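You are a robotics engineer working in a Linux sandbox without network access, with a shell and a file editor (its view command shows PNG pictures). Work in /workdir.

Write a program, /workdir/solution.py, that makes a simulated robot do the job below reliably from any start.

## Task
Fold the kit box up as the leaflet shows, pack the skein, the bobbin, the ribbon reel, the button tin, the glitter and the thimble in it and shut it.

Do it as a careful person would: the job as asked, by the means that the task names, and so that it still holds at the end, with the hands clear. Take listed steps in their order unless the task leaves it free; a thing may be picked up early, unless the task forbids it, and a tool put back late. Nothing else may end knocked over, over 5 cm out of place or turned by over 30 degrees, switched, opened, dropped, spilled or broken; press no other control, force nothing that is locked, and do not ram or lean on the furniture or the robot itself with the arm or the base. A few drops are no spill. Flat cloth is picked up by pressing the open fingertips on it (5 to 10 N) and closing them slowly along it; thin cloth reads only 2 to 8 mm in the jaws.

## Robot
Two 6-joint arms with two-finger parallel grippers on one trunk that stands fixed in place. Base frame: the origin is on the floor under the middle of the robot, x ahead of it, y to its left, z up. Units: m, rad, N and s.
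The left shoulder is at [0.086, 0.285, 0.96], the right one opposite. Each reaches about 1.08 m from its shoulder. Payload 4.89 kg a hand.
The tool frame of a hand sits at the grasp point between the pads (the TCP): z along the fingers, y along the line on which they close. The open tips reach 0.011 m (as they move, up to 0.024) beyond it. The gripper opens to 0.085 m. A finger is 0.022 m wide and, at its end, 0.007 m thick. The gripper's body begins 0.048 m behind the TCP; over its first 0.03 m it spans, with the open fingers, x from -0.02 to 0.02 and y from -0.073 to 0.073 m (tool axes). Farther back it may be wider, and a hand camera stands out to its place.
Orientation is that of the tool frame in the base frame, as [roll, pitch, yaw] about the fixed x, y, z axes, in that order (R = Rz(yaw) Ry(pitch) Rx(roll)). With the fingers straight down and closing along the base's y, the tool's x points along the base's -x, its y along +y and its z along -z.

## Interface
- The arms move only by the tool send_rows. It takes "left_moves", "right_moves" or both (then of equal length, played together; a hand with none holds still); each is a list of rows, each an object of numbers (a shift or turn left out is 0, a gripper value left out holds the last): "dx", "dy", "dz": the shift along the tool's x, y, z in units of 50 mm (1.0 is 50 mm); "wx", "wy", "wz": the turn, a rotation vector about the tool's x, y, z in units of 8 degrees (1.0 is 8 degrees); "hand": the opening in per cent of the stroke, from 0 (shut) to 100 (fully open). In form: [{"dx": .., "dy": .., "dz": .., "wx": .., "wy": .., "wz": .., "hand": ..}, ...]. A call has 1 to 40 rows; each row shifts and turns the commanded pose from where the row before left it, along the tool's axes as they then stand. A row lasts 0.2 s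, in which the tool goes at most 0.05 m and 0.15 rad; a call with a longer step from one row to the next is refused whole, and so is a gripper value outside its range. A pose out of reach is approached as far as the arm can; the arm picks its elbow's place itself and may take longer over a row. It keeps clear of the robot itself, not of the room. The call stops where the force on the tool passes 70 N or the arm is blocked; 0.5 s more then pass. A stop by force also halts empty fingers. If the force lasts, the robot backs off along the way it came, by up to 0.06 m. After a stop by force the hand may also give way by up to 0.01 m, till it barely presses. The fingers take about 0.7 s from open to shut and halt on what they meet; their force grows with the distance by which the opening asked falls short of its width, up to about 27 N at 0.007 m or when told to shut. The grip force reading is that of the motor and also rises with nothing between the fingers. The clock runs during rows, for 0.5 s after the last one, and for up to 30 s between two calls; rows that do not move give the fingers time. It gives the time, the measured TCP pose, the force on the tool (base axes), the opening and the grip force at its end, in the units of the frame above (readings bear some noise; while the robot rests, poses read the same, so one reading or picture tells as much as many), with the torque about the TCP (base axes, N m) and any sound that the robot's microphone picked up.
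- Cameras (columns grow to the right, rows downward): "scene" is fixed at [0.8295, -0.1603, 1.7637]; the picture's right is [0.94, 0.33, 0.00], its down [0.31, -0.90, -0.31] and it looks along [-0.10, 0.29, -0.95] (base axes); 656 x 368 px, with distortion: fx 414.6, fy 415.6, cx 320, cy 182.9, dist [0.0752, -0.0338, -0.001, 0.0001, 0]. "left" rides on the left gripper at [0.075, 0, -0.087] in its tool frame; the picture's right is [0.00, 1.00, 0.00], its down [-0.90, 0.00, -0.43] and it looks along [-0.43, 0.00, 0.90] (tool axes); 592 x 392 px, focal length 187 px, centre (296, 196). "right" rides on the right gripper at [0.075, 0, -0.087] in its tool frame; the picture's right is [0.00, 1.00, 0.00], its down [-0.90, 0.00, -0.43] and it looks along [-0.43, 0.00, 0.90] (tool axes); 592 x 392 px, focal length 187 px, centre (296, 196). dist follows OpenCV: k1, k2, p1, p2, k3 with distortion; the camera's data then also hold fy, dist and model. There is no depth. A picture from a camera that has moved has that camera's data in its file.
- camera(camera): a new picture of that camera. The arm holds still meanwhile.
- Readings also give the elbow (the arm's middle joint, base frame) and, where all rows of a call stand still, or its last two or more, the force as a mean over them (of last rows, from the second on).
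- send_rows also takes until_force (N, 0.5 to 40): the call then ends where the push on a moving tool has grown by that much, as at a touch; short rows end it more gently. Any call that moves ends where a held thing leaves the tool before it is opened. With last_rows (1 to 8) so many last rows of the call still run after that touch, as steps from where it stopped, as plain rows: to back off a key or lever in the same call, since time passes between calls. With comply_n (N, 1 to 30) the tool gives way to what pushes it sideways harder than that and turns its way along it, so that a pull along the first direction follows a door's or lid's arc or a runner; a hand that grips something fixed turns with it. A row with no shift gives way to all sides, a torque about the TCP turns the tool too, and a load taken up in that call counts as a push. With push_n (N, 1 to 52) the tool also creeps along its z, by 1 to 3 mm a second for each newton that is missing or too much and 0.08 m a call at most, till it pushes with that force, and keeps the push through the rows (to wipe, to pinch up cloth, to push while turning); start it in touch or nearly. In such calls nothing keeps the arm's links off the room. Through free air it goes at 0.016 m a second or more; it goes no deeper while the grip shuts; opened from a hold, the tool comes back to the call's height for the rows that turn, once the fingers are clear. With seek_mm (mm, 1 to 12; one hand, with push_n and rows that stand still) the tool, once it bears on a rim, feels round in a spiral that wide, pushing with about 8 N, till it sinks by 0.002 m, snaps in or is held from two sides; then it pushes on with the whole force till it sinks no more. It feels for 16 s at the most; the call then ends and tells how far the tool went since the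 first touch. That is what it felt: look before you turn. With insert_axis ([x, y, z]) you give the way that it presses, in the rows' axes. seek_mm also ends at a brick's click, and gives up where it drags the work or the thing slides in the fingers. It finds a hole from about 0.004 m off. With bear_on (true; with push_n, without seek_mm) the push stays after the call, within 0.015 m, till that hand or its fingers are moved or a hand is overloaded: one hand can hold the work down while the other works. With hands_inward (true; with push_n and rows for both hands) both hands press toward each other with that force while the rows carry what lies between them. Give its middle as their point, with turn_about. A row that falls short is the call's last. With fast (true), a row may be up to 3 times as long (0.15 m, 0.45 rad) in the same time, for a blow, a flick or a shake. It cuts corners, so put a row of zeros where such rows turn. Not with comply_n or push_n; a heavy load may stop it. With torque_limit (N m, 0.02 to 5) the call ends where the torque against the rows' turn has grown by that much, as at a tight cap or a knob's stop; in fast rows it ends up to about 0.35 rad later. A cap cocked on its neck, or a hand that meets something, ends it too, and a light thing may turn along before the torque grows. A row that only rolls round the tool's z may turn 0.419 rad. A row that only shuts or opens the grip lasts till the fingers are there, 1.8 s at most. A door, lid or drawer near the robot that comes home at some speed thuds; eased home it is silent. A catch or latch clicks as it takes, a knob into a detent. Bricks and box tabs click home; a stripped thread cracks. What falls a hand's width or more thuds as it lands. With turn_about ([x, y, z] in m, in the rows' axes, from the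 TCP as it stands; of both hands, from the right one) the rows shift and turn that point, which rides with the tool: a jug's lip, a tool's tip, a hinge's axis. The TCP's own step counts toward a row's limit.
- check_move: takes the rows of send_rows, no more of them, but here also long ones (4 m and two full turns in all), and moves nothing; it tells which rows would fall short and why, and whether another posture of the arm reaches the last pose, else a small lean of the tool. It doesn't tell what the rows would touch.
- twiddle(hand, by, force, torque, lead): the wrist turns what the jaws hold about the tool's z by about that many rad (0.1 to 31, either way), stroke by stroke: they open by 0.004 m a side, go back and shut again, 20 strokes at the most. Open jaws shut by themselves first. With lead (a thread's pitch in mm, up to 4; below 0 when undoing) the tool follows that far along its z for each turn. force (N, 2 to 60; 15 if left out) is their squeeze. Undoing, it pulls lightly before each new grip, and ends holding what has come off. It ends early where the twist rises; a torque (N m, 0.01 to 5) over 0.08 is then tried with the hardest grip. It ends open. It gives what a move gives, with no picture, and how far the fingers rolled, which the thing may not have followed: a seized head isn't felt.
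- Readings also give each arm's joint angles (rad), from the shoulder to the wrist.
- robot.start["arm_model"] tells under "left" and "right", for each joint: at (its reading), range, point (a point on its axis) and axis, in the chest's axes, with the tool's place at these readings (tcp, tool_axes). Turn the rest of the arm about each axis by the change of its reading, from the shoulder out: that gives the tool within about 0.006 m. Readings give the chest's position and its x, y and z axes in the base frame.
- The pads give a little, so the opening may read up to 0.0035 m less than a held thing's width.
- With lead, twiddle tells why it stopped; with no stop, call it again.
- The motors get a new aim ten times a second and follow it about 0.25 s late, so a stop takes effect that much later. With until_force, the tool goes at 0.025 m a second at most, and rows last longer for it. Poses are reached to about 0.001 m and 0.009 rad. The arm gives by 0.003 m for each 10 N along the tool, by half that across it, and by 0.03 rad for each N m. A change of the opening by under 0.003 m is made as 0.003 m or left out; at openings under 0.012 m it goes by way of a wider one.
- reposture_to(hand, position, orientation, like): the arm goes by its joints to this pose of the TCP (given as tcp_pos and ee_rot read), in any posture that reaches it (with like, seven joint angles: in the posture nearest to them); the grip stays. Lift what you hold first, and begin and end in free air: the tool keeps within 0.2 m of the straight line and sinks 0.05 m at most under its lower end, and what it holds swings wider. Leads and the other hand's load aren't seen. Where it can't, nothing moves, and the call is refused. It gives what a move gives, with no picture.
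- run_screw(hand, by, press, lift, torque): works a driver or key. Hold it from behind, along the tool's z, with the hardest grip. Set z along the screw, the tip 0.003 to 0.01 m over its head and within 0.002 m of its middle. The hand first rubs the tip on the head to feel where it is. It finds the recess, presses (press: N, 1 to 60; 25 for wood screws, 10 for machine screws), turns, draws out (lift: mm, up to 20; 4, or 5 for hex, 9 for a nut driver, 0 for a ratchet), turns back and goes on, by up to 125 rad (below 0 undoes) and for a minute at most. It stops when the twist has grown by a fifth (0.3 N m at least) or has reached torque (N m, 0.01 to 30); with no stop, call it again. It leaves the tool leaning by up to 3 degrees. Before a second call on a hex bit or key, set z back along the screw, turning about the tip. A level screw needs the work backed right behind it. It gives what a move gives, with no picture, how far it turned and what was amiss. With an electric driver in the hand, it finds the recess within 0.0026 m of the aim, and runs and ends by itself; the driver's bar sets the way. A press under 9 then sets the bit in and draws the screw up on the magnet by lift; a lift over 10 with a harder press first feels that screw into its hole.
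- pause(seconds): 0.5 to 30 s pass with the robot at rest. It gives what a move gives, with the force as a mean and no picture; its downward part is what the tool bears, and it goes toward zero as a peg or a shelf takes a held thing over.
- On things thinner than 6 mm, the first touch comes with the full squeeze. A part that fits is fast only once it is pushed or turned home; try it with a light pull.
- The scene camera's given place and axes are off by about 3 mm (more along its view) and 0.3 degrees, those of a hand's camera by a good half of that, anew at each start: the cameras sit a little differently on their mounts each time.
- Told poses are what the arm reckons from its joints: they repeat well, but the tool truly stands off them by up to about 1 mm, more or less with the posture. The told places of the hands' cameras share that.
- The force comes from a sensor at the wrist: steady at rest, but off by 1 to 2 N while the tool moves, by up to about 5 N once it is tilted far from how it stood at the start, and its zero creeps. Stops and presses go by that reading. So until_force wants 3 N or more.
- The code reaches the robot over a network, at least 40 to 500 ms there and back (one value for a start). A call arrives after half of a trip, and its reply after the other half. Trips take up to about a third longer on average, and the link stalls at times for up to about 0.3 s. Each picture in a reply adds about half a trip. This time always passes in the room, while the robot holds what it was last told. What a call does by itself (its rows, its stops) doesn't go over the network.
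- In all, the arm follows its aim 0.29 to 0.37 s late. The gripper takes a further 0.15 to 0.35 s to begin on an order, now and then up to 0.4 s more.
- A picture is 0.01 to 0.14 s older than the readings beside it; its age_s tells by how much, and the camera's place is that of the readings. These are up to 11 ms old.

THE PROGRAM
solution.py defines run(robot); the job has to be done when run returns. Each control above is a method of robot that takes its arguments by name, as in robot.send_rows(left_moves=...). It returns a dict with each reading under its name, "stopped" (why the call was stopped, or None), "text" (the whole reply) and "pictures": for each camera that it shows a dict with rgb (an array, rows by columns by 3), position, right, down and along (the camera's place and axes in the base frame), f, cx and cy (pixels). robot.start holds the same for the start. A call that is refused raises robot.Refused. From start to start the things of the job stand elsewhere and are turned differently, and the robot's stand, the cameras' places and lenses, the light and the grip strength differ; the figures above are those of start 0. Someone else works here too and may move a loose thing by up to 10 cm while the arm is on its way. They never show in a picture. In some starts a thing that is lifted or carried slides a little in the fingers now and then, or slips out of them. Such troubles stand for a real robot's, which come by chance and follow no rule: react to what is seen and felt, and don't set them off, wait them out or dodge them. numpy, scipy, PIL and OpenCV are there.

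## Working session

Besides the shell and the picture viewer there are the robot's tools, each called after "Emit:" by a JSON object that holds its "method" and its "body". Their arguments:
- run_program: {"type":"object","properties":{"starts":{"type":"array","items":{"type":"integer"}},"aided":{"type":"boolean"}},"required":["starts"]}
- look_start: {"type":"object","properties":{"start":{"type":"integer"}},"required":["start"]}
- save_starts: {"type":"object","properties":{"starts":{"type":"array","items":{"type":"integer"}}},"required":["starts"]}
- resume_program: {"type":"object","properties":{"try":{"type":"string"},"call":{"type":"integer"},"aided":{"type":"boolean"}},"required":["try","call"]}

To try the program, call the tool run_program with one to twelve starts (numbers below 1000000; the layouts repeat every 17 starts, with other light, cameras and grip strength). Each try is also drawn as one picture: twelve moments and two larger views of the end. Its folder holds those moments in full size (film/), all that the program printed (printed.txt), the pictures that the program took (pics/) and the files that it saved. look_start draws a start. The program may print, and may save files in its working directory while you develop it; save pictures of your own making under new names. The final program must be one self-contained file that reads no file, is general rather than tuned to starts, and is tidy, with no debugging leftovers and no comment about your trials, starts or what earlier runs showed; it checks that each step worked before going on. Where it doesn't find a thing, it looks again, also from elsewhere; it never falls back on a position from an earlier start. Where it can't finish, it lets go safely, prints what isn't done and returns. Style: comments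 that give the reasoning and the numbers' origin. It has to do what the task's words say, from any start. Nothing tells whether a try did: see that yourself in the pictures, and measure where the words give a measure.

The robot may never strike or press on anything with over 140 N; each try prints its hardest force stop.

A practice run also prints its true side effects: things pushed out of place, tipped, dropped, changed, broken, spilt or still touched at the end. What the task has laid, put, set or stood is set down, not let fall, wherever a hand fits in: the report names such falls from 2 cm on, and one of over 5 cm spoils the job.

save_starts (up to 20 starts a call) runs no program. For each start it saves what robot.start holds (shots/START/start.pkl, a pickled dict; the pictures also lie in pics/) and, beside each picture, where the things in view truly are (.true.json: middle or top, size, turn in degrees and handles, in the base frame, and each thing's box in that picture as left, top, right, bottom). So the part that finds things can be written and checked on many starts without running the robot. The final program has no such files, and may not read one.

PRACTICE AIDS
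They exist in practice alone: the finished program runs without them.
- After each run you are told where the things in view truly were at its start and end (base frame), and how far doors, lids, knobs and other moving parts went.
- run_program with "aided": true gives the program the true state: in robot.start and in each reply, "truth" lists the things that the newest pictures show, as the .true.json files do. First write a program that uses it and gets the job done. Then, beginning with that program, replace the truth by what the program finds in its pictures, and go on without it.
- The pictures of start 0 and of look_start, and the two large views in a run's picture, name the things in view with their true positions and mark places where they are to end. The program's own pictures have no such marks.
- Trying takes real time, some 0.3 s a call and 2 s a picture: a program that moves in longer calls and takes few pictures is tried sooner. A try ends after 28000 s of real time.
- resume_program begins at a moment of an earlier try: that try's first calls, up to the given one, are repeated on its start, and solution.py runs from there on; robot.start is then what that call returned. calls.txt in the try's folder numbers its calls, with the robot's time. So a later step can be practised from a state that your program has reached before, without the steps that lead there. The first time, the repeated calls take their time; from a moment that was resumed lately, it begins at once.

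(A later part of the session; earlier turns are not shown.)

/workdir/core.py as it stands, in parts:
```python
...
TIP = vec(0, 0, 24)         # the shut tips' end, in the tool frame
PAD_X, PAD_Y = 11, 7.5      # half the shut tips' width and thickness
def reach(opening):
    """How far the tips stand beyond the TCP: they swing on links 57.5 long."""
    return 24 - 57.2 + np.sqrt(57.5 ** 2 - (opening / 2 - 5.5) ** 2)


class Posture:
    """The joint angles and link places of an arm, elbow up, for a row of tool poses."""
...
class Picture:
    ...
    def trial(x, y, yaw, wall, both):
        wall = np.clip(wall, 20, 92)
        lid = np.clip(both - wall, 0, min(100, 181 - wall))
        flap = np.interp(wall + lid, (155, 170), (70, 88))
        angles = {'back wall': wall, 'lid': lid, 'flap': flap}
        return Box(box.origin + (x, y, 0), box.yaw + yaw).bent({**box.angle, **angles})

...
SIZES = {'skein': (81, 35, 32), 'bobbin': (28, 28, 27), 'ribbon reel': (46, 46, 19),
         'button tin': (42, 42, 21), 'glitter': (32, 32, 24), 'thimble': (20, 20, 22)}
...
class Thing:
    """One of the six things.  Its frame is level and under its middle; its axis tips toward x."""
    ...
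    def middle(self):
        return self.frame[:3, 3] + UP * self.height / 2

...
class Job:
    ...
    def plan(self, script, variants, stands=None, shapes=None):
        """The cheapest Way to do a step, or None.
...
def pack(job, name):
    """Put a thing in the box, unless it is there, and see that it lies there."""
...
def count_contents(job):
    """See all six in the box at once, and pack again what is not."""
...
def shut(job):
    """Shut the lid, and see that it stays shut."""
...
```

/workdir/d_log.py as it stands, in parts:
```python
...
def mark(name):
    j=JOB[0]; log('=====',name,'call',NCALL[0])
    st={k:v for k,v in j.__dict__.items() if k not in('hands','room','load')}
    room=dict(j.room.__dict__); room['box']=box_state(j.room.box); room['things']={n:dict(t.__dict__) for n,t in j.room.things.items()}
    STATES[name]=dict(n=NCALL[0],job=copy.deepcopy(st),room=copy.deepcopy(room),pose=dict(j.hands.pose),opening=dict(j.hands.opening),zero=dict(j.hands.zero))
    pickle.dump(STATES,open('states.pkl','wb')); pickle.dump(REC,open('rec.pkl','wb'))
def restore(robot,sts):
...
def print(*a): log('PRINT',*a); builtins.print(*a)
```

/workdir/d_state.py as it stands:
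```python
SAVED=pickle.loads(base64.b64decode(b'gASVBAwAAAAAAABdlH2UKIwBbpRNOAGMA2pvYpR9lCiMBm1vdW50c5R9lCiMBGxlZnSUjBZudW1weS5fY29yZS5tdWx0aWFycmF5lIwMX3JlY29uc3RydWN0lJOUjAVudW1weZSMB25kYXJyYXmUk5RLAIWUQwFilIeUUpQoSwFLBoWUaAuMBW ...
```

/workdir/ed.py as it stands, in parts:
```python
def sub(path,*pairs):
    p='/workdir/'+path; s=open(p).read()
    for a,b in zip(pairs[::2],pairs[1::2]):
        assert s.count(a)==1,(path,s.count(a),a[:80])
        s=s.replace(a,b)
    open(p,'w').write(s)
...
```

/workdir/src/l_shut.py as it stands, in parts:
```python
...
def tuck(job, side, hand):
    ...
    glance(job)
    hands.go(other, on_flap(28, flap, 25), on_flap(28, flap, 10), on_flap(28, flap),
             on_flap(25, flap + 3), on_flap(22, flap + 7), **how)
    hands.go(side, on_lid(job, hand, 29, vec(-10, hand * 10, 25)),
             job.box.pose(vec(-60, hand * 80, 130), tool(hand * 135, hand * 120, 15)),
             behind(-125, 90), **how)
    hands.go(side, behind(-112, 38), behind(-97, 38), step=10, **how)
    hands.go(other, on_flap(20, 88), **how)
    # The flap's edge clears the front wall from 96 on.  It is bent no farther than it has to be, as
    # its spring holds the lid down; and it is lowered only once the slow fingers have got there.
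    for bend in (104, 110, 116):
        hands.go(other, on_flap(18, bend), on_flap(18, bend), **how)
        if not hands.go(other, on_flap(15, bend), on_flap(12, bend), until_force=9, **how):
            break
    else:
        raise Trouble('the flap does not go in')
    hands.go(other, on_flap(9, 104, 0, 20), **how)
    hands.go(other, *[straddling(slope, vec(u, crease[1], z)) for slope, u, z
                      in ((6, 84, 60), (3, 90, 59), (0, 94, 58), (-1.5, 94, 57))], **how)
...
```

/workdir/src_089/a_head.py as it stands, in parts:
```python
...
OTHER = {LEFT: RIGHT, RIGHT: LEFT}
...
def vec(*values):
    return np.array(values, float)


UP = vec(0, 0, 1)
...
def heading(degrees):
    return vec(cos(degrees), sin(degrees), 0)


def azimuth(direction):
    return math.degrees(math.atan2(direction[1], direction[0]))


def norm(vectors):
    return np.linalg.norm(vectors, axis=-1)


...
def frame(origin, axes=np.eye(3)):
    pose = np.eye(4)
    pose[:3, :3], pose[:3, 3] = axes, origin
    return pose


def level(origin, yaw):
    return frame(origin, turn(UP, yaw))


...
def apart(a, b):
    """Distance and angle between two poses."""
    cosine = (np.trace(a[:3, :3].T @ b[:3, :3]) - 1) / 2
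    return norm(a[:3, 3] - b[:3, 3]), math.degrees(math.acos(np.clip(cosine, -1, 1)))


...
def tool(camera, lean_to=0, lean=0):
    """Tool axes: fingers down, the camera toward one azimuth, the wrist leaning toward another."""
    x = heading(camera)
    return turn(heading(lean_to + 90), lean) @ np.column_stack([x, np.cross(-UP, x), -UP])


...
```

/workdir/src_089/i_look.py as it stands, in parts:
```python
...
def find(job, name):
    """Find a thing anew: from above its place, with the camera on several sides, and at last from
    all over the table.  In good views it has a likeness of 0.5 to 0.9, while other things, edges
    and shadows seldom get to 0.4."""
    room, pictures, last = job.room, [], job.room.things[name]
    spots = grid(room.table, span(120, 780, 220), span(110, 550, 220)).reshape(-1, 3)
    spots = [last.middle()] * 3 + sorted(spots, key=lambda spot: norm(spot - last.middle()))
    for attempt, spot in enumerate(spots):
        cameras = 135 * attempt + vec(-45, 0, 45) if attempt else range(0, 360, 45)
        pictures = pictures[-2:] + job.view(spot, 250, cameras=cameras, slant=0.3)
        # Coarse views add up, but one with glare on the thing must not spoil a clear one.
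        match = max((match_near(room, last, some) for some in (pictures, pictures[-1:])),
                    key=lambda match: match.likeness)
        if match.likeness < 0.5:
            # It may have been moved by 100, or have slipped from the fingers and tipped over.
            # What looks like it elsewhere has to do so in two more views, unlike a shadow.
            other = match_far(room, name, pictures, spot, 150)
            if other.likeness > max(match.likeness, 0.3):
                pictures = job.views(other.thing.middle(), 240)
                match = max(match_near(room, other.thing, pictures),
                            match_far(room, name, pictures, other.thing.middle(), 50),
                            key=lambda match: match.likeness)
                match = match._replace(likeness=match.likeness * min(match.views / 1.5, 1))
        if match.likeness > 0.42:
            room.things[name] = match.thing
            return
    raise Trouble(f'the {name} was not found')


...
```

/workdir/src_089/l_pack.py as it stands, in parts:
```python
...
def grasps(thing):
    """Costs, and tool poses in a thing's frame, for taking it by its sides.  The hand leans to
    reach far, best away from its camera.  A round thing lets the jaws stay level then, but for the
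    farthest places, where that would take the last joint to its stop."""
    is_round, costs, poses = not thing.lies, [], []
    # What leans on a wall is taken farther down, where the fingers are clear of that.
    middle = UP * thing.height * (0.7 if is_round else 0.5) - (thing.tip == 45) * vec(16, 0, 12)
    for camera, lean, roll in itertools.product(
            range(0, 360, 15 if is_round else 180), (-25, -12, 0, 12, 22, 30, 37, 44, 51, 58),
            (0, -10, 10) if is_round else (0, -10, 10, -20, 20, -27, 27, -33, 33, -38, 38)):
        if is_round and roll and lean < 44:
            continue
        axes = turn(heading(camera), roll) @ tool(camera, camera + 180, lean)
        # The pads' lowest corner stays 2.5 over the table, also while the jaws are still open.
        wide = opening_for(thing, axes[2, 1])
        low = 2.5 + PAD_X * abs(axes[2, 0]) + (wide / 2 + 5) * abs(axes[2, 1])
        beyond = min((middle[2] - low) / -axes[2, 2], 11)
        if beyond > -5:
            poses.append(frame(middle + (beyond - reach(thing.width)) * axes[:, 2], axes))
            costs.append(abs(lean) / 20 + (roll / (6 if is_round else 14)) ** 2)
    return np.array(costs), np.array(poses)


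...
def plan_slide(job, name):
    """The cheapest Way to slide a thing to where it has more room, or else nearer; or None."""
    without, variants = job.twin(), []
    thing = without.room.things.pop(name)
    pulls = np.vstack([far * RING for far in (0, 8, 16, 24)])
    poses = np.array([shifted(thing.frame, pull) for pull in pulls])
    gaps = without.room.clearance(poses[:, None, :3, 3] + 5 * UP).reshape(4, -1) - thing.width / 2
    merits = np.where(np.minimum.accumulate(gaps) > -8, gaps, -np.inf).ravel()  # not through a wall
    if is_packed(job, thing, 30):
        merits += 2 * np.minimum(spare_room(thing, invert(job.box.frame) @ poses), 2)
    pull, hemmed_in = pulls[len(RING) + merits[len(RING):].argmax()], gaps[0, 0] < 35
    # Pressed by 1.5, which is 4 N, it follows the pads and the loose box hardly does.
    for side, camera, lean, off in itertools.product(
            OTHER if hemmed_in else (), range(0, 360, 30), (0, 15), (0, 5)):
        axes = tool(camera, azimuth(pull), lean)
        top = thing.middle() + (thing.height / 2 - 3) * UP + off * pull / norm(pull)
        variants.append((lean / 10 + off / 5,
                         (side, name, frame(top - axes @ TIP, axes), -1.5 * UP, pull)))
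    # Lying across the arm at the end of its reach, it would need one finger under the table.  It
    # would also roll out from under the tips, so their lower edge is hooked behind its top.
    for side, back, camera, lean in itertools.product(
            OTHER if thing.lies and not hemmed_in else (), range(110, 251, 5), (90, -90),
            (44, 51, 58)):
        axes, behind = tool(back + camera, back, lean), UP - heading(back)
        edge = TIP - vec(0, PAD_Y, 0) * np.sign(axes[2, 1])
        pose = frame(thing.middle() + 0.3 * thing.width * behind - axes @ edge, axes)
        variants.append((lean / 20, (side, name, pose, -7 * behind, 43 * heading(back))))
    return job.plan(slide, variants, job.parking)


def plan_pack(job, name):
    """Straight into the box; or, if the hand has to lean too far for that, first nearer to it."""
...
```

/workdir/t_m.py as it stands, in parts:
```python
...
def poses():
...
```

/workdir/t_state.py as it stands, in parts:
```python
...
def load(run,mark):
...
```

```bash
cd /workdir; cp -r src src_093; cat > e.py <<'E'
from ed import *
sub('src/l_shut.py', "for bend in (104, 110, 116):", "for bend in (107, 113, 119):",
 """    # The flap's edge clears the front wall from 96 on.  It is bent no farther than it has to be, as
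    # its spring holds the lid down; and it is lowered only once the slow fingers have got there.
""",
 """    # The flap's edge clears the front wall from 96 on, and it stays some 4 short of the finger.  It
    # is bent no farther than it has to be, as its spring holds the lid down; and it is lowered only
    # once the slow fingers have got there.
""")
sub('src/i_look.py',
"""                match = match._replace(likeness=match.likeness * min(match.views / 1.5, 1))
""",
"""                likeness = match.likeness * min(match.views / 1.5, 1)
                # White in the hand's shadow is faint, so the first sight counts if the places agree.
                if apart(match.thing.frame, other.thing.frame)[0] < 4:
                    likeness = max(likeness, (likeness + other.likeness) / 2)
                match = match._replace(likeness=likeness)
""")
sub('src/l_pack.py',
"""        beyond = min((middle[2] - low) / -axes[2, 2], 11)
        if beyond > -5:
            poses.append(frame(middle + (beyond - reach(thing.width)) * axes[:, 2], axes))
            costs.append(abs(lean) / 20 + (roll / (6 if is_round else 14)) ** 2)
""",
"""        # The tips go 11 beyond its middle, or only just beyond it at the very end of the reach.
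        for most in (11, 3) if lean > 50 else (11,):
            beyond = min((middle[2] - low) / -axes[2, 2], most)
            if beyond > -5:
                poses.append(frame(middle + (beyond - reach(thing.width)) * axes[:, 2], axes))
                costs.append(abs(lean) / 20 + (roll / (6 if is_round else 14)) ** 2
                             + (11 - most) / 3)
""",
"""    for side, camera, lean, off in itertools.product(
            OTHER if hemmed_in else (), range(0, 360, 30), (0, 15), (0, 5)):
        axes = tool(camera, azimuth(pull), lean)
        top = thing.middle() + (thing.height / 2 - 3) * UP + off * pull / norm(pull)
        variants.append((lean / 10 + off / 5,
                         (side, name, frame(top - axes @ TIP, axes), -1.5 * UP, pull)))
    # Lying across the arm at the end of its reach, it would need one finger under the table.  It
    # would also roll out from under the tips, so their lower edge is hooked behind its top.
    for side, back, camera, lean in itertools.product(
            OTHER if thing.lies and not hemmed_in else (), range(110, 251, 5), (90, -90),
            (44, 51, 58)):
        axes, behind = tool(back + camera, back, lean), UP - heading(back)
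        edge = TIP - vec(0, PAD_Y, 0) * np.sign(axes[2, 1])
        pose = frame(thing.middle() + 0.3 * thing.width * behind - axes @ edge, axes)
        variants.append((lean / 20, (side, name, pose, -7 * behind, 43 * heading(back))))
    return job.plan(slide, variants, job.parking)
""",
"""    top, dip = thing.middle() + (thing.height / 2 - 3) * UP, -1.5 * UP
    for side, camera, lean, off in itertools.product(
            OTHER if hemmed_in else (), range(0, 360, 30), (0, 15), (0, 5)):
        axes = tool(camera, azimuth(pull), lean)
        pose = frame(top + off * pull / norm(pull) - axes @ TIP, axes)
        variants.append((lean / 10 + off / 5, (side, name, pose, dip, pull)))
    # Beyond the jaws' reach, the tips' lower edge may still get onto the near half of its top.
    # What lies would roll out from under that edge, which is therefore hooked behind its top.
    for side, back, camera, lean, off in itertools.product(
            OTHER, range(110, 251, 5), range(0, 360, 90), (44, 51, 58),
            (0,) if thing.lies else (0, 0.15, 0.3)):
        axes, behind = tool(back + camera, back, lean), UP - heading(back)
        edge = TIP - vec(PAD_X, PAD_Y, 0) * np.sign(axes[2].round(6))
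        point = top + off * thing.width * heading(back)
        if thing.lies:
            point, dip = thing.middle() + 0.3 * thing.width * behind, -7 * behind
        pose = frame(point - axes @ edge, axes)
        if Posture(side, pose).spare[0] > 1 and not hemmed_in:
            variants.append((lean / 20 + 10 * off, (side, name, pose, dip, 43 * heading(back))))
    return job.plan(slide, variants, job.parking)
""")
E
python e.py; awk 'length>100' src/*.py; grep -n "def tool" -A14 src/a_head.py; python build.py
cat > t_reach6.py <<'E'
from t_state import *
import time,sys
j=load('093_start97','pack the bobbin'); j.hands.live=False
keep=dict(j.room.things)
for name,tip,yaw in (('ribbon reel',0,0),('thimble',0,0),('bobbin',0,0),('skein',90,0),('skein',90,90)):
 for y in (170,):
  for x in range(1096,1140,6):
    j.room.things=dict(keep); j.room.things.pop('ribbon reel'); j.room.things[name]=Thing(name,level(vec(x,y,740.2),yaw),tip); t=time.time()
    try:
        w=plan_pack(j,name); g=w.arguments[2]; z=g[:3,2] if w.script is slide else (j.room.things[name].frame@g)[:3,2]
        print(name,yaw,x,y,w.script.__name__,'cost %.1f'%w.cost,'lean %.0f'%np.degrees(np.arccos(-z[2])),'gap %.0f spare %.2f'%(w.trial.least,w.trial.spare),g[:3,3].round(),g[2,:2].round(2),'%.1fs'%(time.time()-t))
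    except NoWay as e: print(name,x,y,e,'%.1fs'%(time.time()-t)); break
E
export OMP_NUM_THREADS=1 OPENBLAS_NUM_THREADS=1; python t_reach6.py
```

```text
                # White in the hand's shadow is faint, so the first sight counts if the places agree.
128:def tool(camera, lean_to=0, lean=0):
129-    """Tool axes: fingers down, the camera toward one azimuth, the wrist leaning toward another."""
130-    x = heading(camera)
131-    return turn(heading(lean_to + 90), lean) @ np.column_stack([x, np.cross(-UP, x), -UP])
132-
133-
134-class Solid:
135-    """A block with half sizes `half`, grown sideways by `radius` (so also a standing cylinder)."""
136-
137-    def __init__(self, pose, half, radius=0):
138-        self.inverse, self.half, self.radius = invert(pose), vec(*half), radius
139-
140-    def distance(self, points):
141-        out = np.maximum(np.abs(carry(self.inverse, points)) - self.half, 0)
142-        side = np.maximum(np.hypot(out[..., 0], out[..., 1]) - self.radius, 0)
ribbon reel 0 1096 170 fetch cost 10.5 lean 45 gap 50 spare 1.46 [-19.  -2.  32.] [0.68 0.17] 3.7s
ribbon reel 0 1102 170 fetch cost 11.9 lean 45 gap 25 spare 1.37 [-19.   2.  32.] [ 0.68 -0.17] 1.4s
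ribbon reel 0 1108 170 fetch cost 8.0 lean 45 gap 23 spare 1.34 [-18.   6.  32.] [ 0.68 -0.17] 1.1s
ribbon reel 0 1114 170 slide cost 4.9 lean 58 gap 32 spare 2.22 [1092.  176.  775.] [0.   0.85] 0.7s
ribbon reel 0 1120 170 slide cost 6.3 lean 51 gap 49 spare 1.87 [1093.  177.  777.] [0.   0.78] 0.7s
ribbon reel 0 1126 170 slide cost 14.4 lean 58 gap 3 spare 1.63 [1096.  175.  775.] [0.   0.85] 0.5s
ribbon reel 1132 170 the arms have no way to do it 0.4s
thimble 0 1096 170 fetch cost 10.4 lean 45 gap 35 spare 2.31 [-15.   5.  32.] [ 0.68 -0.17] 6.6s
thimble 0 1102 170 fetch cost 11.0 lean 45 gap 35 spare 1.74 [-15.   5.  32.] [ 0.68 -0.17] 5.5s
thimble 0 1108 170 fetch cost 11.8 lean 52 gap 28 spare 1.11 [-19.   3.  30.] [0.77 0.17] 5.3s
thimble 0 1114 170 fetch cost 14.1 lean 52 gap 13 spare 1.10 [-19.   3.  30.] [0.77 0.17] 4.1s
thimble 1120 170 the arms have no way to do it 0.5s
bobbin 0 1096 170 fetch cost 11.9 lean 52 gap 35 spare 1.12 [-15.   2.  31.] [0.77 0.17] 7.0s
bobbin 0 1102 170 fetch cost 11.9 lean 52 gap 35 spare 1.11 [-15.   2.  31.] [0.77 0.17] 5.1s
bobbin 0 1108 170 fetch cost 12.0 lean 52 gap 29 spare 1.11 [-15.   2.  31.] [0.77 0.17] 3.5s
bobbin 0 1114 170 slide cost 4.9 lean 58 gap 25 spare 2.03 [1095.  177.  783.] [0.   0.85] 0.7s
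bobbin 0 1120 170 slide cost 6.6 lean 58 gap 23 spare 1.93 [1096.  176.  783.] [0.   0.85] 0.6s
bobbin 1126 170 the arms have no way to do it 0.5s
skein 0 1096 170 fetch cost 9.6 lean 52 gap 23 spare 1.11 [-19.   3.  31.] [0.77 0.17] 0.9s
skein 0 1102 170 fetch cost 9.7 lean 52 gap 23 spare 1.11 [-19.   3.  31.] [0.77 0.17] 0.8s
skein 0 1108 170 fetch cost 9.7 lean 52 gap 23 spare 1.11 [-19.   3.  31.] [0.77 0.17] 0.9s
skein 0 1114 170 fetch cost 11.4 lean 52 gap 15 spare 1.10 [-19.   3.  31.] [0.77 0.17] 0.9s
skein 1120 170 the arms have no way to do it 0.2s
skein 90 1096 170 slide cost 3.2 lean 51 gap 57 spare 1.93 [1093.  171.  788.] [0.   0.78] 0.4s
skein 90 1102 170 slide cost 3.7 lean 58 gap 25 spare 1.86 [1096.  172.  786.] [0.   0.85] 0.3s
skein 1108 170 the arms have no way to do it 0.2s
```

```bash
cd /workdir; cat > e.py <<'E'
from ed import *
sub('src/i_look.py', "# White in the hand's shadow is faint, so the first sight counts if the places agree.",
 "# White is faint in the hand's shadow, so the first sight counts if both agree.")
E
python e.py; awk 'length>100' src/*.py; cat > d_x.py <<'E'

@guarded
def run(robot):
    job=restore(robot,SAVED)
    for name in SIZES: pack(job,name); mark(name)
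    count_contents(job); shut(job)
E
cat d_run.py; python emb.py "pack the bobbin" 093_start97 093_start103; python build.py d_log.py d_run.py d_state.py d_x.py
```

```text
_steps=steps
def steps():
    for purpose,step,args in _steps():
        def wrapped(job,*a,step=step,purpose=purpose):
            JOB[0]=job
            try: step(job,*a)
            except Exception:
                log(traceback.format_exc()); raise
            mark(purpose)
        yield purpose,wrapped,args
_find=find
def find(job,name):
    _find(job,name); t=job.room.things[name]; s=''
    if name in LAST: s=' err %.0f'%norm(t.frame[:2,3]-1000*vec(*LAST[name]['centre'][:2]))
    log('    found',name,t.frame[:2,3],'tip',t.tip,'yaw %.0f'%azimuth(t.frame[:3,0]),'inbox',carry(invert(job.box.frame),t.frame[:3,3])[:2],s)
_near=match_near
def match_near(room,thing,pictures):
    m=_near(room,thing,pictures)
    if m.views>0.5: log('      near',thing.name,thing.tip,'%.2f/%.1f'%m[1:],len(pictures))
    return m
run=guarded(run)
_mv=RealHands.move
def _move(self,tracks,*a,**k):
    if k.get('until_force')==9 and k.get('close'): log('FLAP'); snap(JOB[0],*tracks)
    return _mv(self,tracks,*a,**k)
RealHands.move=_move
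[('093_start97', 294), ('093_start103', 298)]
```

Emit:
{"method": "resume_program", "body": {"try": "093_start97", "call": 294, "aided": true}}

```text
start 97: the program ran to its end; ended at 844 s after 153 calls; force stops 0; side effects: none; picture: runs/094_start97/film.png
truly, at the start (base frame, m): kit box middle [0.639, 0.273, 0.741], turned 97.0 degrees; skein middle [0.944, 0.317, 0.756], turned 153.0 degrees; kit box inside top [0.637, 0.273, 0.743], turned 97.0 degrees; bobbin middle [1.065, 0.251, 0.753], turned -111.0 degrees; ribbon reel middle [1.036, 0.171, 0.749], turned 72.0 degrees; button tin middle [0.778, 0.1, 0.75], turned -179.0 degrees; glitter middle [0.946, 0.144, 0.752], turned -22.0 degrees; thimble middle [0.848, 0.173, 0.751], turned -30.0 degrees; kit box right side middle [0.625, 0.389, 0.741], turned to 0.0 degrees (shut 90.0, open 0.0); leaflet middle [0.747, 0.59, 0.873], turned 11.0 degrees; kit box right back ear middle [0.514, 0.376, 0.741], turned to 0.0 degrees (shut 90.0, open 0.0); kit box right front ear middle [0.737, 0.402, 0.741], turned to -0.0 degrees (shut 90.0, open 0.0); kit box left back ear middle [0.542, 0.143, 0.741], turned to 0.0 degrees (shut 90.0, open 0.0); kit box back wall middle [0.527, 0.26, 0.741], turned to -0.0 degrees (shut 90.0, open 0.0); kit box front wall middle [0.75, 0.286, 0.741], turned to -0.0 degrees (shut 90.0, open 0.0); kit box left side middle [0.653, 0.156, 0.741], turned to 0.0 degrees (shut 90.0, open 0.0)
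truly, at the end (base frame, m): kit box inside top [0.553, 0.203, 0.743], turned 131.0 degrees; kit box wall top middle [0.618, 0.258, 0.792], turned to 93.4 degrees (shut 90.0, open 0.0); kit box lid middle [0.549, 0.199, 0.792], turned to 92.8 degrees (shut 90.0, open 0.0); kit box inner wall middle [0.615, 0.255, 0.767], turned to 85.8 degrees (shut 90.0, open 0.0); kit box front wall middle [0.62, 0.26, 0.767], turned to 89.5 degrees (shut 90.0, open 0.0); kit box right lid wing middle [0.495, 0.267, 0.772], turned to 90.2 degrees (shut 90.0, open 0.0); kit box right side middle [0.495, 0.273, 0.767], turned to 89.9 degrees (shut 90.0, open 0.0); kit box left lid wing middle [0.608, 0.135, 0.772], turned to 89.9 degrees (shut 90.0, open 0.0); kit box left side middle [0.614, 0.134, 0.767], turned to 89.7 degrees (shut 90.0, open 0.0); kit box back wall middle [0.488, 0.147, 0.767], turned to 87.7 degrees (shut 90.0, open 0.0); leaflet middle [0.747, 0.59, 0.873], turned 11.0 degrees
truly, parts that move: kit box right side turns from 90 (shut) to 0 (open) degrees: 0 at the start, 0 to 159.2 on the way, 89.9 at the end; kit box right back ear turns from 90 (shut) to 0 (open) degrees: 0 at the start, -73 to 161.9 on the way, 90.7 at the end; kit box right front ear turns from 90 (shut) to 0 (open) degrees: -0 at the start, -73 to 161.2 on the way, 89.6 at the end; kit box left back ear turns from 90 (shut) to 0 (open) degrees: 0 at the start, -72 to 160 on the way, 90.6 at the end; kit box back wall turns from 90 (shut) to 0 (open) degrees: -0 at the start, -0.2 to 90.5 on the way, 87.7 at the end; kit box front wall turns from 90 (shut) to 0 (open) degrees: -0 at the start, -0.1 to 90.6 on the way, 89.5 at the end; kit box left side turns from 90 (shut) to 0 (open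) degrees: 0 at the start, 0 to 158.9 on the way, 89.7 at the end; kit box wall top turns from 90 (shut) to 0 (open) degrees: -0 at the start, -0 to 96.6 on the way, 93.4 at the end
The ribbon reel gave trouble: the arms have no way to do it
```

Emit:
{"method": "resume_program", "body": {"try": "093_start103", "call": 298, "aided": true}}

```text
start 103: the program ran to its end; ended at 916 s after 136 calls; force stops 0; side effects: none; picture: runs/095_start103/film.png
truly, at the start (base frame, m): kit box middle [0.568, 0.358, 0.741], turned 86.0 degrees; skein middle [0.978, 0.419, 0.756], turned -134.0 degrees; kit box inside top [0.566, 0.359, 0.743], turned 86.0 degrees; bobbin middle [1.035, 0.231, 0.753], turned 42.0 degrees; ribbon reel middle [0.863, 0.223, 0.749], turned 67.0 degrees; button tin middle [0.846, 0.441, 0.75], turned -95.0 degrees; glitter middle [0.884, 0.356, 0.752], turned 25.0 degrees; thimble middle [0.828, 0.34, 0.751], turned -145.0 degrees; leaflet middle [0.673, 0.725, 0.873], turned 2.0 degrees; kit box right side middle [0.575, 0.475, 0.741], turned to 0.0 degrees (shut 90.0, open 0.0); kit box right front ear middle [0.687, 0.468, 0.741], turned to -0.0 degrees (shut 90.0, open 0.0); kit box right back ear middle [0.463, 0.482, 0.741], turned to 0.0 degrees (shut 90.0, open 0.0); kit box left side middle [0.561, 0.241, 0.741], turned to 0.0 degrees (shut 90.0, open 0.0); kit box left front ear middle [0.673, 0.235, 0.741], turned to -0.0 degrees (shut 90.0, open 0.0); kit box front wall middle [0.68, 0.352, 0.741], turned to -0.0 degrees (shut 90.0, open 0.0); kit box back wall middle [0.456, 0.365, 0.741], turned to -0.0 degrees (shut 90.0, open 0.0)
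truly, at the end (base frame, m): kit box middle [0.524, 0.304, 0.741], turned 141.0 degrees; kit box inside top [0.523, 0.302, 0.743], turned 141.0 degrees; kit box wall top middle [0.576, 0.369, 0.792], turned to 92.0 degrees (shut 90.0, open 0.0); kit box lid middle [0.52, 0.298, 0.792], turned to 92.7 degrees (shut 90.0, open 0.0); kit box inner wall middle [0.574, 0.366, 0.767], turned to 87.2 degrees (shut 90.0, open 0.0); kit box front wall middle [0.578, 0.371, 0.767], turned to 89.4 degrees (shut 90.0, open 0.0); kit box right lid wing middle [0.455, 0.354, 0.772], turned to 92.6 degrees (shut 90.0, open 0.0); kit box right side middle [0.453, 0.361, 0.767], turned to 89.6 degrees (shut 90.0, open 0.0); kit box left lid wing middle [0.59, 0.246, 0.772], turned to 89.7 degrees (shut 90.0, open 0.0); kit box left side middle [0.596, 0.246, 0.767], turned to 89.9 degrees (shut 90.0, open 0.0); kit box back wall middle [0.47, 0.235, 0.767], turned to 87.6 degrees (shut 90.0, open 0.0); leaflet middle [0.673, 0.725, 0.873], turned 2.0 degrees
truly, parts that move: kit box right side turns from 90 (shut) to 0 (open) degrees: 0 at the start, 0 to 160 on the way, 89.6 at the end; kit box right front ear turns from 90 (shut) to 0 (open) degrees: -0 at the start, -75.4 to 160.9 on the way, 89.6 at the end; kit box right back ear turns from 90 (shut) to 0 (open) degrees: 0 at the start, -75.4 to 159.8 on the way, 90.5 at the end; kit box left side turns from 90 (shut) to 0 (open) degrees: 0 at the start, 0 to 159.2 on the way, 89.9 at the end; kit box left front ear turns from 90 (shut) to 0 (open) degrees: -0 at the start, -72.8 to 161 on the way, 89.6 at the end; kit box front wall turns from 90 (shut) to 0 (open) degrees: -0 at the start, -0.1 to 90.6 on the way, 89.4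 at the end; kit box back wall turns from 90 (shut) to 0 (open) degrees: -0 at the start, -0.2 to 90.5 on the way, 87.6 at the end; kit box wall top turns from 90 (shut) to 0 (open) degrees: -0 at the start, -2.5 to 96.5 on the way, 92 at the end
```

```bash
cd /workdir; grep "=====\|PRINT\|TRUE\|found" runs/094_start97/log.txt | cut -c1-150 | head -40; echo; grep "=====\|PRINT\|TRUE\|found\|near" runs/095_start103/log.txt | cut -c1-150 | head -40
```

```text
===== skein call 294
===== bobbin call 294
    TRUE skein [586. 259. 759.] inbox [-3.7 32.  18.8] yaw 88.0 tilt 0
    TRUE bobbin [639. 264. 756.] inbox [49.1 38.5 15.8] yaw -112.0 tilt 0
    TRUE ribbon reel [1099.  170.  749.] inbox [511.6 -42.4   8.8] yaw 70.0 tilt 0
    TRUE button tin [778. 100. 750.] inbox [ 192.7 -121.5    9.8] yaw -179.0 tilt 0
    TRUE glitter [946. 144. 752.] inbox [359.4 -72.7  11.8] yaw -22.0 tilt 0
    TRUE thimble [848. 173. 751.] inbox [260.6 -46.5  10.8] yaw -30.0 tilt 0
    TRUE ribbon reel [1113.  170.  749.] inbox [525.6 -42.    8.8] yaw 71.0 tilt 0
    found ribbon reel [1111.8  170.3] tip 0 yaw 0 inbox [524.4 -41.7]  err 1
    found ribbon reel [1107.8  173.1] tip 0 yaw 0 inbox [520.3 -39. ]  err 6
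    TRUE ribbon reel [1110.  173.  750.] inbox [522.5 -39.    9.8] yaw 71.0 tilt 0
PRINT The ribbon reel gave trouble: the arms have no way to do it
    found ribbon reel [1109.8  173.1] tip 0 yaw -0 inbox [522.4 -39.8]  err 0
    TRUE ribbon reel [581. 174. 789.] inbox [ -6.  -54.   48.8] yaw 10.0 tilt 0
    TRUE ribbon reel [580. 174. 752.] inbox [ -6.2 -54.3  11.8] yaw 10.0 tilt 0
    found ribbon reel [579.3 174.3] tip 0 yaw -61 inbox [ -7. -54.]  err 1
===== ribbon reel call 347
    TRUE button tin [632. 197. 820.] inbox [ 45.3 -29.4  79.8] yaw 149.0 tilt 0
    TRUE button tin [631. 196. 753.] inbox [ 44.5 -30.1  12.8] yaw 149.0 tilt 0
    found button tin [630.4 196.1] tip 0 yaw -32 inbox [ 44. -30.]  err 1
===== button tin call 363
    TRUE glitter [541. 223. 803.] inbox [-47.2  -6.1  62.8] yaw -23.0 tilt 0
    TRUE glitter [541. 222. 755.] inbox [-47.1  -6.6  14.8] yaw -23.0 tilt 0
    found glitter [542.  221.6] tip 0 yaw -2 inbox [-46.   -6.9]  err 1
===== glitter call 378
    TRUE thimble [543. 273. 802.] inbox [-47.2  44.   61.8] yaw -61.0 tilt 0
    TRUE thimble [543. 273. 754.] inbox [-46.8  43.9  13.8] yaw -62.0 tilt 0
    found thimble [543.8 272.1] tip 0 yaw -31 inbox [-46.  43.]  err 1
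===== thimble call 394
    TRUE skein [528. 225. 759.] inbox [-0.8 33.3 18.8] yaw 130.0 tilt 0
    TRUE bobbin [565. 263. 756.] inbox [52.  38.6 15.8] yaw -71.0 tilt 0
    TRUE ribbon reel [579. 157. 752.] inbox [ -5.4 -51.6  11.8] yaw 51.0 tilt 0
    TRUE button tin [603. 207. 753.] inbox [ 45.1 -28.7  12.8] yaw -170.0 tilt 0
    TRUE glitter [518. 167. 755.] inbox [-45.7  -4.7  14.8] yaw 18.0 tilt 0
    TRUE thimble [487. 207. 754.] inbox [-43.8  45.9  13.8] yaw -20.0 tilt 0
    TRUE ribbon reel [583. 160. 752.] inbox [ -5.1 -53.3  11.8] yaw 52.0 tilt 0
    TRUE button tin [607. 210. 753.] inbox [ 45.6 -30.8  12.8] yaw -169.0 tilt 0
    TRUE glitter [522. 169. 755.] inbox [-45.6  -6.8  14.8] yaw 19.0 tilt 0

===== skein call 298
===== bobbin call 298
    TRUE skein [589. 256. 759.] inbox [-3.1 30.4 19. ] yaw 88.0 tilt 0
    TRUE bobbin [636. 261. 756.] inbox [43.7 36.8 16. ] yaw 40.0 tilt 0
    TRUE ribbon reel [850. 301. 749.] inbox [256.4  83.2   9. ] yaw 62.0 tilt 0
    TRUE button tin [846. 441. 750.] inbox [248.3 223.   10. ] yaw -95.0 tilt 0
    TRUE glitter [884. 356. 752.] inbox [288.8 139.2  12. ] yaw 25.0 tilt 0
    TRUE thimble [828. 340. 751.] inbox [233.3 121.5  11. ] yaw -145.0 tilt 0
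      near ribbon reel 0 0.00/1.0 1
      near ribbon reel 0 0.00/1.0 1
      near ribbon reel 0 0.00/1.0 1
      near ribbon reel 0 0.68/1.0 1
      near ribbon reel 0 0.00/1.0 1
      near ribbon reel 90 0.16/1.0 1
      near ribbon reel 180 0.20/1.0 1
      near ribbon reel 0 0.33/2.0 2
      near ribbon reel 0 0.33/2.0 2
      near ribbon reel 90 0.10/2.0 2
      near ribbon reel 180 0.00/2.0 2
    found ribbon reel [851.1 300.1] tip 0 yaw 0 inbox [257.6  82.3]  err 1
      near button tin 0 0.92/1.0 1
      near glitter 0 0.86/1.0 1
      near thimble 0 0.64/1.0 1
      near ribbon reel 0 0.40/1.0 1
      near button tin 0 0.93/1.0 1
      near glitter 0 0.71/1.0 1
      near thimble 0 0.13/1.0 1
      near thimble 0 0.39/1.0 1
      near thimble 0 0.39/1.0 1
      near thimble 0 0.39/1.0 1
      near thimble 0 0.19/1.0 1
      near thimble 90 0.35/1.0 1
      near thimble 90 0.31/1.0 1
      near thimble 90 0.14/1.0 1
      near thimble 180 0.31/1.0 1
      near thimble 180 0.46/1.0 1
      near thimble 180 0.33/1.0 1
      near thimble 0 0.24/2.0 2
      near thimble 0 0.24/2.0 2
      near thimble 90 0.39/2.0 2
```

View /workdir/runs/094_start97/film.png

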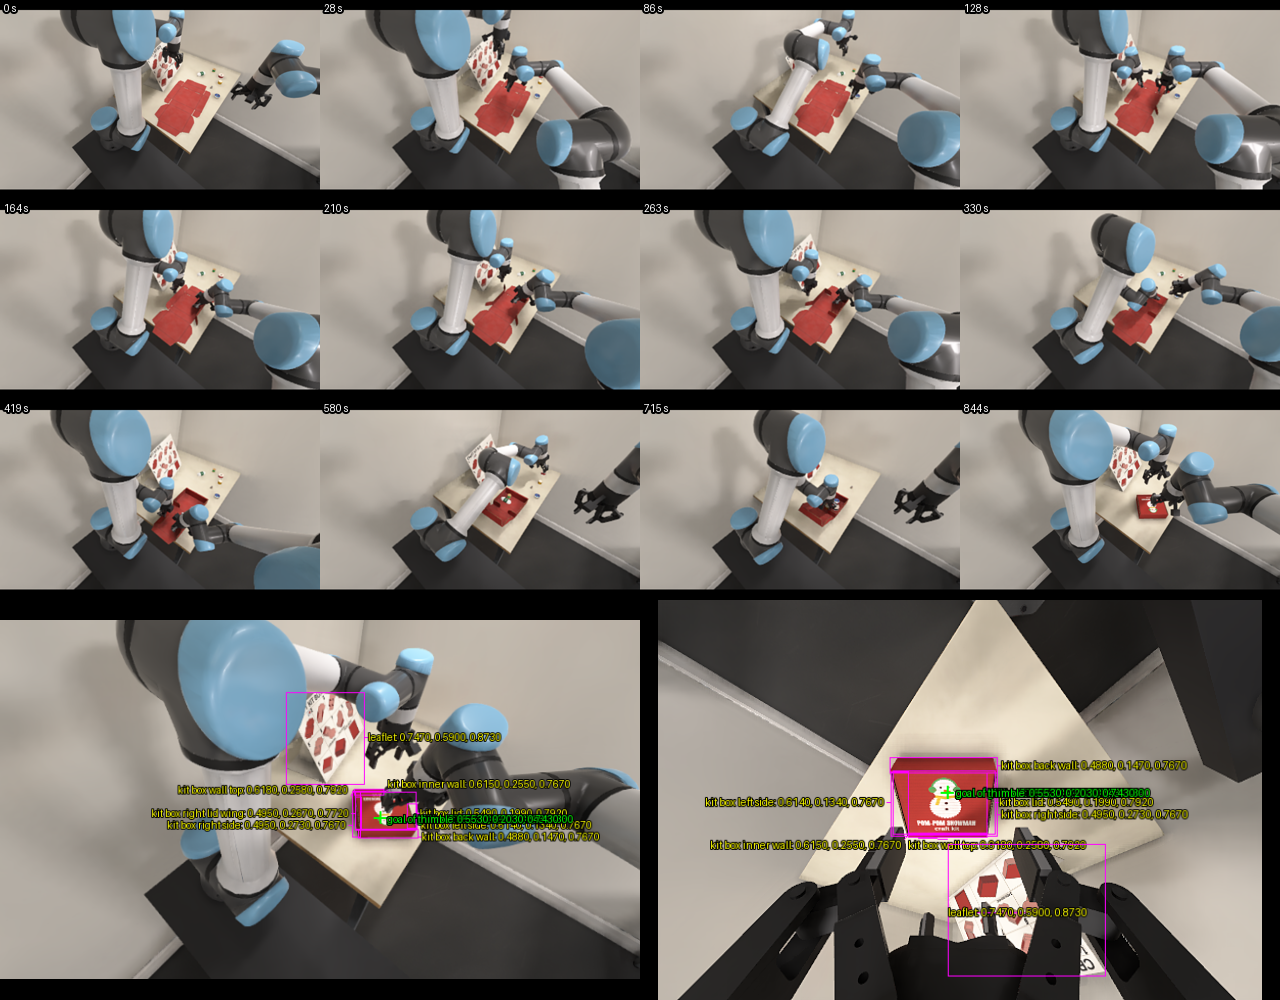

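```bash
cd /workdir; awk '/===== bobbin/{f=1} f{print} /===== ribbon reel/{exit}' runs/094_start97/log.txt | grep -v "near" | cut -c1-210 | head -90; grep "=====\|PRINT\|TRUE\|found\|near" runs/095_start103/log.txt | cut -c1-150 | sed -n 40,75p
```

```text
===== bobbin call 294
    begin 2.1 fetch ['left', 'ribbon reel', '', ''] least 43 
295 t580 L[423.7 -28.6  72.9] F[1. 0. 0.] w72.5  ['head pan, tilt: [0.681, 0.871]']
    off l [-0.2  1.2 -0.1] [ 0.  -0.1 -0.4]
    TRUE skein [586. 259. 759.] inbox [-3.7 32.  18.8] yaw 88.0 tilt 0
    TRUE bobbin [639. 264. 756.] inbox [49.1 38.5 15.8] yaw -112.0 tilt 0
    TRUE ribbon reel [1099.  170.  749.] inbox [511.6 -42.4   8.8] yaw 70.0 tilt 0
    TRUE button tin [778. 100. 750.] inbox [ 192.7 -121.5    9.8] yaw -179.0 tilt 0
    TRUE glitter [946. 144. 752.] inbox [359.4 -72.7  11.8] yaw -22.0 tilt 0
    TRUE thimble [848. 173. 751.] inbox [260.6 -46.5  10.8] yaw -30.0 tilt 0
296   pic left true@[-0.8  0. ] -0.4 tilt0 rs=90 rfe=90 lfe=90 fw=90 wt=93 iw=86 flap=70 rw=90
    begin 3.1 look_from ['left', ''] least 85 
297 t582 L[412.3 -34.8 143.7] F[-0. -0. -0.] w85.0  ['head pan, tilt: [0.681, 0.871]']
    off l [-0.9  0.7 -0. ] [-0. -0. -0.]
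    TRUE ribbon reel [1113.  170.  749.] inbox [525.6 -42.    8.8] yaw 71.0 tilt 0
298   pic left true@[-0.8  0. ] -0.4 tilt0 rs=90 rfe=90 lfe=90 fw=90 wt=93 iw=86 flap=70 rw=90
    begin 3.8 look_from ['left', ''] least 85 
299 t586 L[463.2 -29.1 122.8] F[1. 1. 0.] w85.0  ['head pan, tilt: [0.681, 0.871]']
    off l [-1.1  0.7  0.2] [0.1 0.  0. ]
300   pic left true@[-0.8  0. ] -0.4 tilt0 rs=90 rfe=90 lfe=90 fw=90 wt=93 iw=86 flap=70 rw=90
    begin 3.9 look_from ['left', ''] least 85 
301 t589 L[463.9 -26.3 122.2] F[-0. -0.  0.] w85.0  ['head pan, tilt: [0.681, 0.871]']
    off l [-0.4  0.6 -0.1] [ 0.   0.1 -0.2]
302   pic left true@[-0.8  0. ] -0.4 tilt0 rs=90 rfe=90 lfe=90 fw=90 wt=93 iw=86 flap=70 rw=90
    found ribbon reel [1111.8  170.3] tip 0 yaw 0 inbox [524.4 -41.7]  err 1
    begin 4.2 slide ['left', 'ribbon reel', '', '', ''] least 57 
303 t593 L[480.1 -30.6  81.1] F[1. 1. 0.] w0.0  ['head pan, tilt: [0.681, 0.871]']
    off l [-0.3  0.7 -0.7] [ 0.1  0.1 -0.1]
304   pic left true@[-0.8  0. ] -0.4 tilt0 rs=90 rfe=90 lfe=90 fw=90 wt=93 iw=86 flap=70 rw=90
    begin 4.2 slide ['left', 'ribbon reel', '', '', ''] least 57 
305 t595 L[521.7 -41.1  41.6] F[ 1.  0. -0.] w0.0  ['head pan, tilt: [0.681, 0.871]']
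306 t597 L[521.7 -40.6  23. ] F[0. 0. 0.] w0.0 STOP stopped in row 5 (left hand): the force on the tool changed by as much as w ['head pan, tilt: [0.681, 0.871]']
307 t600 L[480.  -30.8  20.8] F[ 1. -0. -0.] w0.0  ['head pan, tilt: [0.681, 0.871]']
308 t601 L[479.9 -30.8  79.8] F[ 0.  1. -1.] w0.0  ['head pan, tilt: [0.681, 0.871]']
    begin 3.9 look_from ['left', ''] least 85 
309 t603 L[413.4 -18.9 129.3] F[-1. -1. -0.] w84.8  ['head pan, tilt: [0.681, 0.871]']
    off l [-0.9  0.7 -0.6] [-0.  -0.  -0.3]
310   pic left true@[-0.8  0. ] -0.4 tilt0 rs=90 rfe=90 lfe=90 fw=90 wt=93 iw=86 flap=70 rw=90
    begin 4.1 look_from ['left', ''] least 85 
311 t609 L[459.6 -27.3 121.6] F[-1.  0.  0.] w84.8  ['head pan, tilt: [0.681, 0.871]']
    off l [-0.6  0.8 -1. ] [-0.3 -0.1 -0. ]
312   pic left true@[-0.8  0. ] -0.4 tilt0 rs=90 rfe=90 lfe=90 fw=90 wt=93 iw=86 flap=70 rw=90
    begin 3.9 look_from ['left', ''] least 85 
313 t612 L[459.4 -24.5 121.8] F[ 1. -0.  0.] w84.8  ['head pan, tilt: [0.681, 0.871]']
    off l [-0.7  0.7 -0.5] [-0.2  0.2 -0.1]
314   pic left true@[-0.8  0. ] -0.4 tilt0 rs=90 rfe=90 lfe=90 fw=90 wt=93 iw=86 flap=70 rw=90
    found ribbon reel [1107.8  173.1] tip 0 yaw 0 inbox [520.3 -39. ]  err 6
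    begin 11.5 fetch ['left', 'ribbon reel', '', ''] least 25 
315 t619 L[465.3 -35.9  67.3] F[1. 1. 0.] w67.9  ['head pan, tilt: [0.681, 0.871]']
    off l [-0.3  0.1 -0.9] [-0.1  0.2  0. ]
316   pic left true@[-0.8  0. ] -0.4 tilt0 rs=90 rfe=90 lfe=90 fw=90 wt=93 iw=86 flap=70 rw=90
    begin 11.5 fetch ['left', 'ribbon reel', '', ''] least 25 
317 t620 L[465.3 -35.8  67.2] F[ 0. -0.  0.] w67.9  ['head pan, tilt: [0.681, 0.871]']
    off l [-1.3  0.2 -0.9] [-0.   0.2  0. ]
318 t622 L[489.1 -37.2  44.2] F[-0.  0. -0.] w67.9  ['head pan, tilt: [0.681, 0.871]']
319 t624 L[518.4 -38.8  14.4] F[-0.  0. -0.] w67.9  ['head pan, tilt: [0.681, 0.871]']
320 t625 L[518.4 -38.8  14.5] F[-0. -0. -0.] w43.9  ['head pan, tilt: [0.681, 0.871]']
321 t627 L[518.4 -38.8  14.5] F[-0. -0. -0.] w42.8 g7  ['head pan, tilt: [0.681, 0.871]']
322 t628 L[518.4 -38.8  14.5] F[-0.  0.  0.] w42.8 g15  ['head pan, tilt: [0.681, 0.871]']
    TRUE ribbon reel [1110.  173.  750.] inbox [522.5 -39.    9.8] yaw 71.0 tilt 0
323   pic left true@[-0.8  0. ] -0.4 tilt0 rs=90 rfe=90 rbe=91 fw=90 wt=93 iw=86 flap=70 rw=90
324   pic right true@[-0.8  0. ] -0.4 tilt0 rs=90 rfe=90 rbe=91 fw=90 wt=93 iw=86 flap=70 rw=90
    locate 2 0.9 ['201/265'] est@[588.8 228.1 740.2] -1.7 rs=90 rfe=90 rbe=91 ls=90 lfe=90 lbe=93 fw=90 wt=90 iw=90 bw=33 lid=1 flap=69 rw=90 lw=89 | true@[-0.7 -1.1] -0.3 tilt0 rs=90 rfe=90 rbe=91 fw=90 wt=93 
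PRINT The ribbon reel gave trouble: the arms have no way to do it
325 t635   ['head pan, tilt: [0.681, 0.871]']
326 t637 L[518.5 -39.7  14.5] F[-1.  0. -0.] w53.6  ['head pan, tilt: [0.681, 0.871]']
327 t638 L[518.9 -39.4  73.6] F[-0.  0. -1.] w53.6  ['head pan, tilt: [0.681, 0.871]']
    begin 3.9 look_from ['left', ''] least 85 
328 t640 L[452.4 -26.2 128.5] F[-1. -1. -1.] w85.0  ['head pan, tilt: [0.681, 0.871]']
    off l [-0.6  0.6 -1.4] [-0.1  0.1 -0.2]
329   pic left true@[-0.7 -1.1] -0.3 tilt0 rs=90 rfe=90 lfe=90 fw=90 wt=93 iw=86 flap=70 rw=90
    found ribbon reel [1109.8  173.1] tip 0 yaw -0 inbox [522.4 -39.8]  err 0
    begin 7.3 fetch ['left', 'ribbon reel', '', ''] least 28 
330 t643 L[469.7 -22.1  66.9] F[1. 1. 0.] w68.4  ['head pan, tilt: [0.681, 0.871]']
    off l [-0.6  0.8 -1.3] [ 0.  -0.1 -0.3]
331   pic left true@[-0.7 -1.1] -0.3 tilt0 rs=90 rfe=90 lfe=90 fw=90 wt=93 iw=86 flap=70 rw=90
    begin 7.3 fetch ['left', 'ribbon reel', '', ''] least 28 
332 t644 L[468.9 -22.9  66.9] F[0. 0. 0.] w68.4  ['head pan, tilt: [0.681, 0.871]']
    off l [-0.4 -0.  -1.3] [ 0.  -0.1 -0.3]
333 t645 L[490.6 -30.2  43.6] F[-0.  0.  0.] w68.4  ['head pan, tilt: [0.681, 0.871]']
334 t648 L[519.1 -39.1  13.6] F[-1. -0.  0.] w68.4  ['head pan, tilt: [0.681, 0.871]']
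335 t649 L[519.1 -39.   13.6] F[-0. -0.  0.] w43.7  ['head pan, tilt: [0.681, 0.871]']
336 t651 L[519.1 -38.9  13.6] F[-0. -0. -0.] w43.2 g8  ['head pan, tilt: [0.681, 0.871]']
337 t652 L[519.1 -38.9  13.6] F[-1.  0.  0.] w43.2 g16  ['head pan, tilt: [0.681, 0.871]']
338   pic left true@[-0.7 -1.1] -0.3 tilt0 rs=90 rfe=90 rbe=91 fw=90 wt=93 iw=86 flap=70 rw=90
339   pic right true@[-0.7 -1.1] -0.3 tilt0 rs=90 rfe=90 rbe=91 fw=90 wt=93 iw=86 flap=70 rw=90
    locate 2 0.7 ['246/320'] est@[588.5 227.8 740.2] -1.6 rs=90 rfe=90 rbe=91 ls=90 lfe=90 lbe=93 fw=90 wt=90 iw=90 bw=33 lid=1 flap=69 rw=90 lw=89 | true@[-0.5 -0.8] -0.4 tilt0 rs=90 rfe=90 rbe=91 fw=90 wt=93 
    begin 2.0 deliver ['left', ''] least 31 
340 t662 L[ -6.8 -49.9  53. ] F[-3. -2. -2.] w42.8 g16  ['head pan, tilt: [0.681, 0.871]']
    TRUE ribbon reel [581. 174. 789.] inbox [ -6.  -54.   48.8] yaw 10.0 tilt 0
      near thimble 90 0.39/2.0 2
      near thimble 180 0.31/2.0 2
      near thimble 0 0.28/3.0 3
      near thimble 0 0.44/1.0 1
      near thimble 0 0.24/1.9 3
      near thimble 0 0.28/3.0 3
      near thimble 0 0.18/3.0 3
      near thimble 90 0.38/1.1 3
      near thimble 90 0.33/1.1 3
      near thimble 90 0.42/3.0 3
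      near thimble 180 0.26/2.6 3
      near thimble 180 0.26/2.6 3
      near thimble 180 0.28/3.0 3
    found thimble [826.2 338.6] tip 0 yaw 0 inbox [231.5 120.1]  err 2
    TRUE ribbon reel [584. 173. 790.] inbox [ -6.2 -53.   50. ] yaw 60.0 tilt 0
    TRUE ribbon reel [582. 174. 752.] inbox [ -7.1 -52.6  12. ] yaw 61.0 tilt 0
      near ribbon reel 0 0.69/1.0 1
      near ribbon reel 0 0.69/1.0 1
    found ribbon reel [582.  173.5] tip 0 yaw -2 inbox [ -7. -53.]  err 0
===== ribbon reel call 331
      near button tin 0 0.80/1.0 1
      near glitter 0 0.74/1.0 1
      near thimble 0 0.76/1.0 1
    TRUE button tin [636. 194. 820.] inbox [ 45.8 -30.4  80. ] yaw 158.0 tilt 0
    TRUE button tin [635. 194. 753.] inbox [ 44.8 -30.5  13. ] yaw 158.0 tilt 0
      near button tin 0 0.88/1.0 1
      near button tin 0 0.88/1.0 1
    found button tin [635.2 193.5] tip 0 yaw -107 inbox [ 45. -31.]  err 1
===== button tin call 348
      near glitter 0 0.68/1.0 1
      near thimble 0 0.60/1.0 1
    TRUE glitter [542. 219. 804.] inbox [-48.8  -8.2  64. ] yaw 8.0 tilt 0
    TRUE glitter [543. 219. 755.] inbox [-49.3  -7.9  15. ] yaw 8.0 tilt 0
      near glitter 0 0.89/1.0 1
      near glitter 0 0.89/1.0 1
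    found glitter [543.3 218.9] tip 0 yaw -17 inbox [-49.  -8.]  err 0
```

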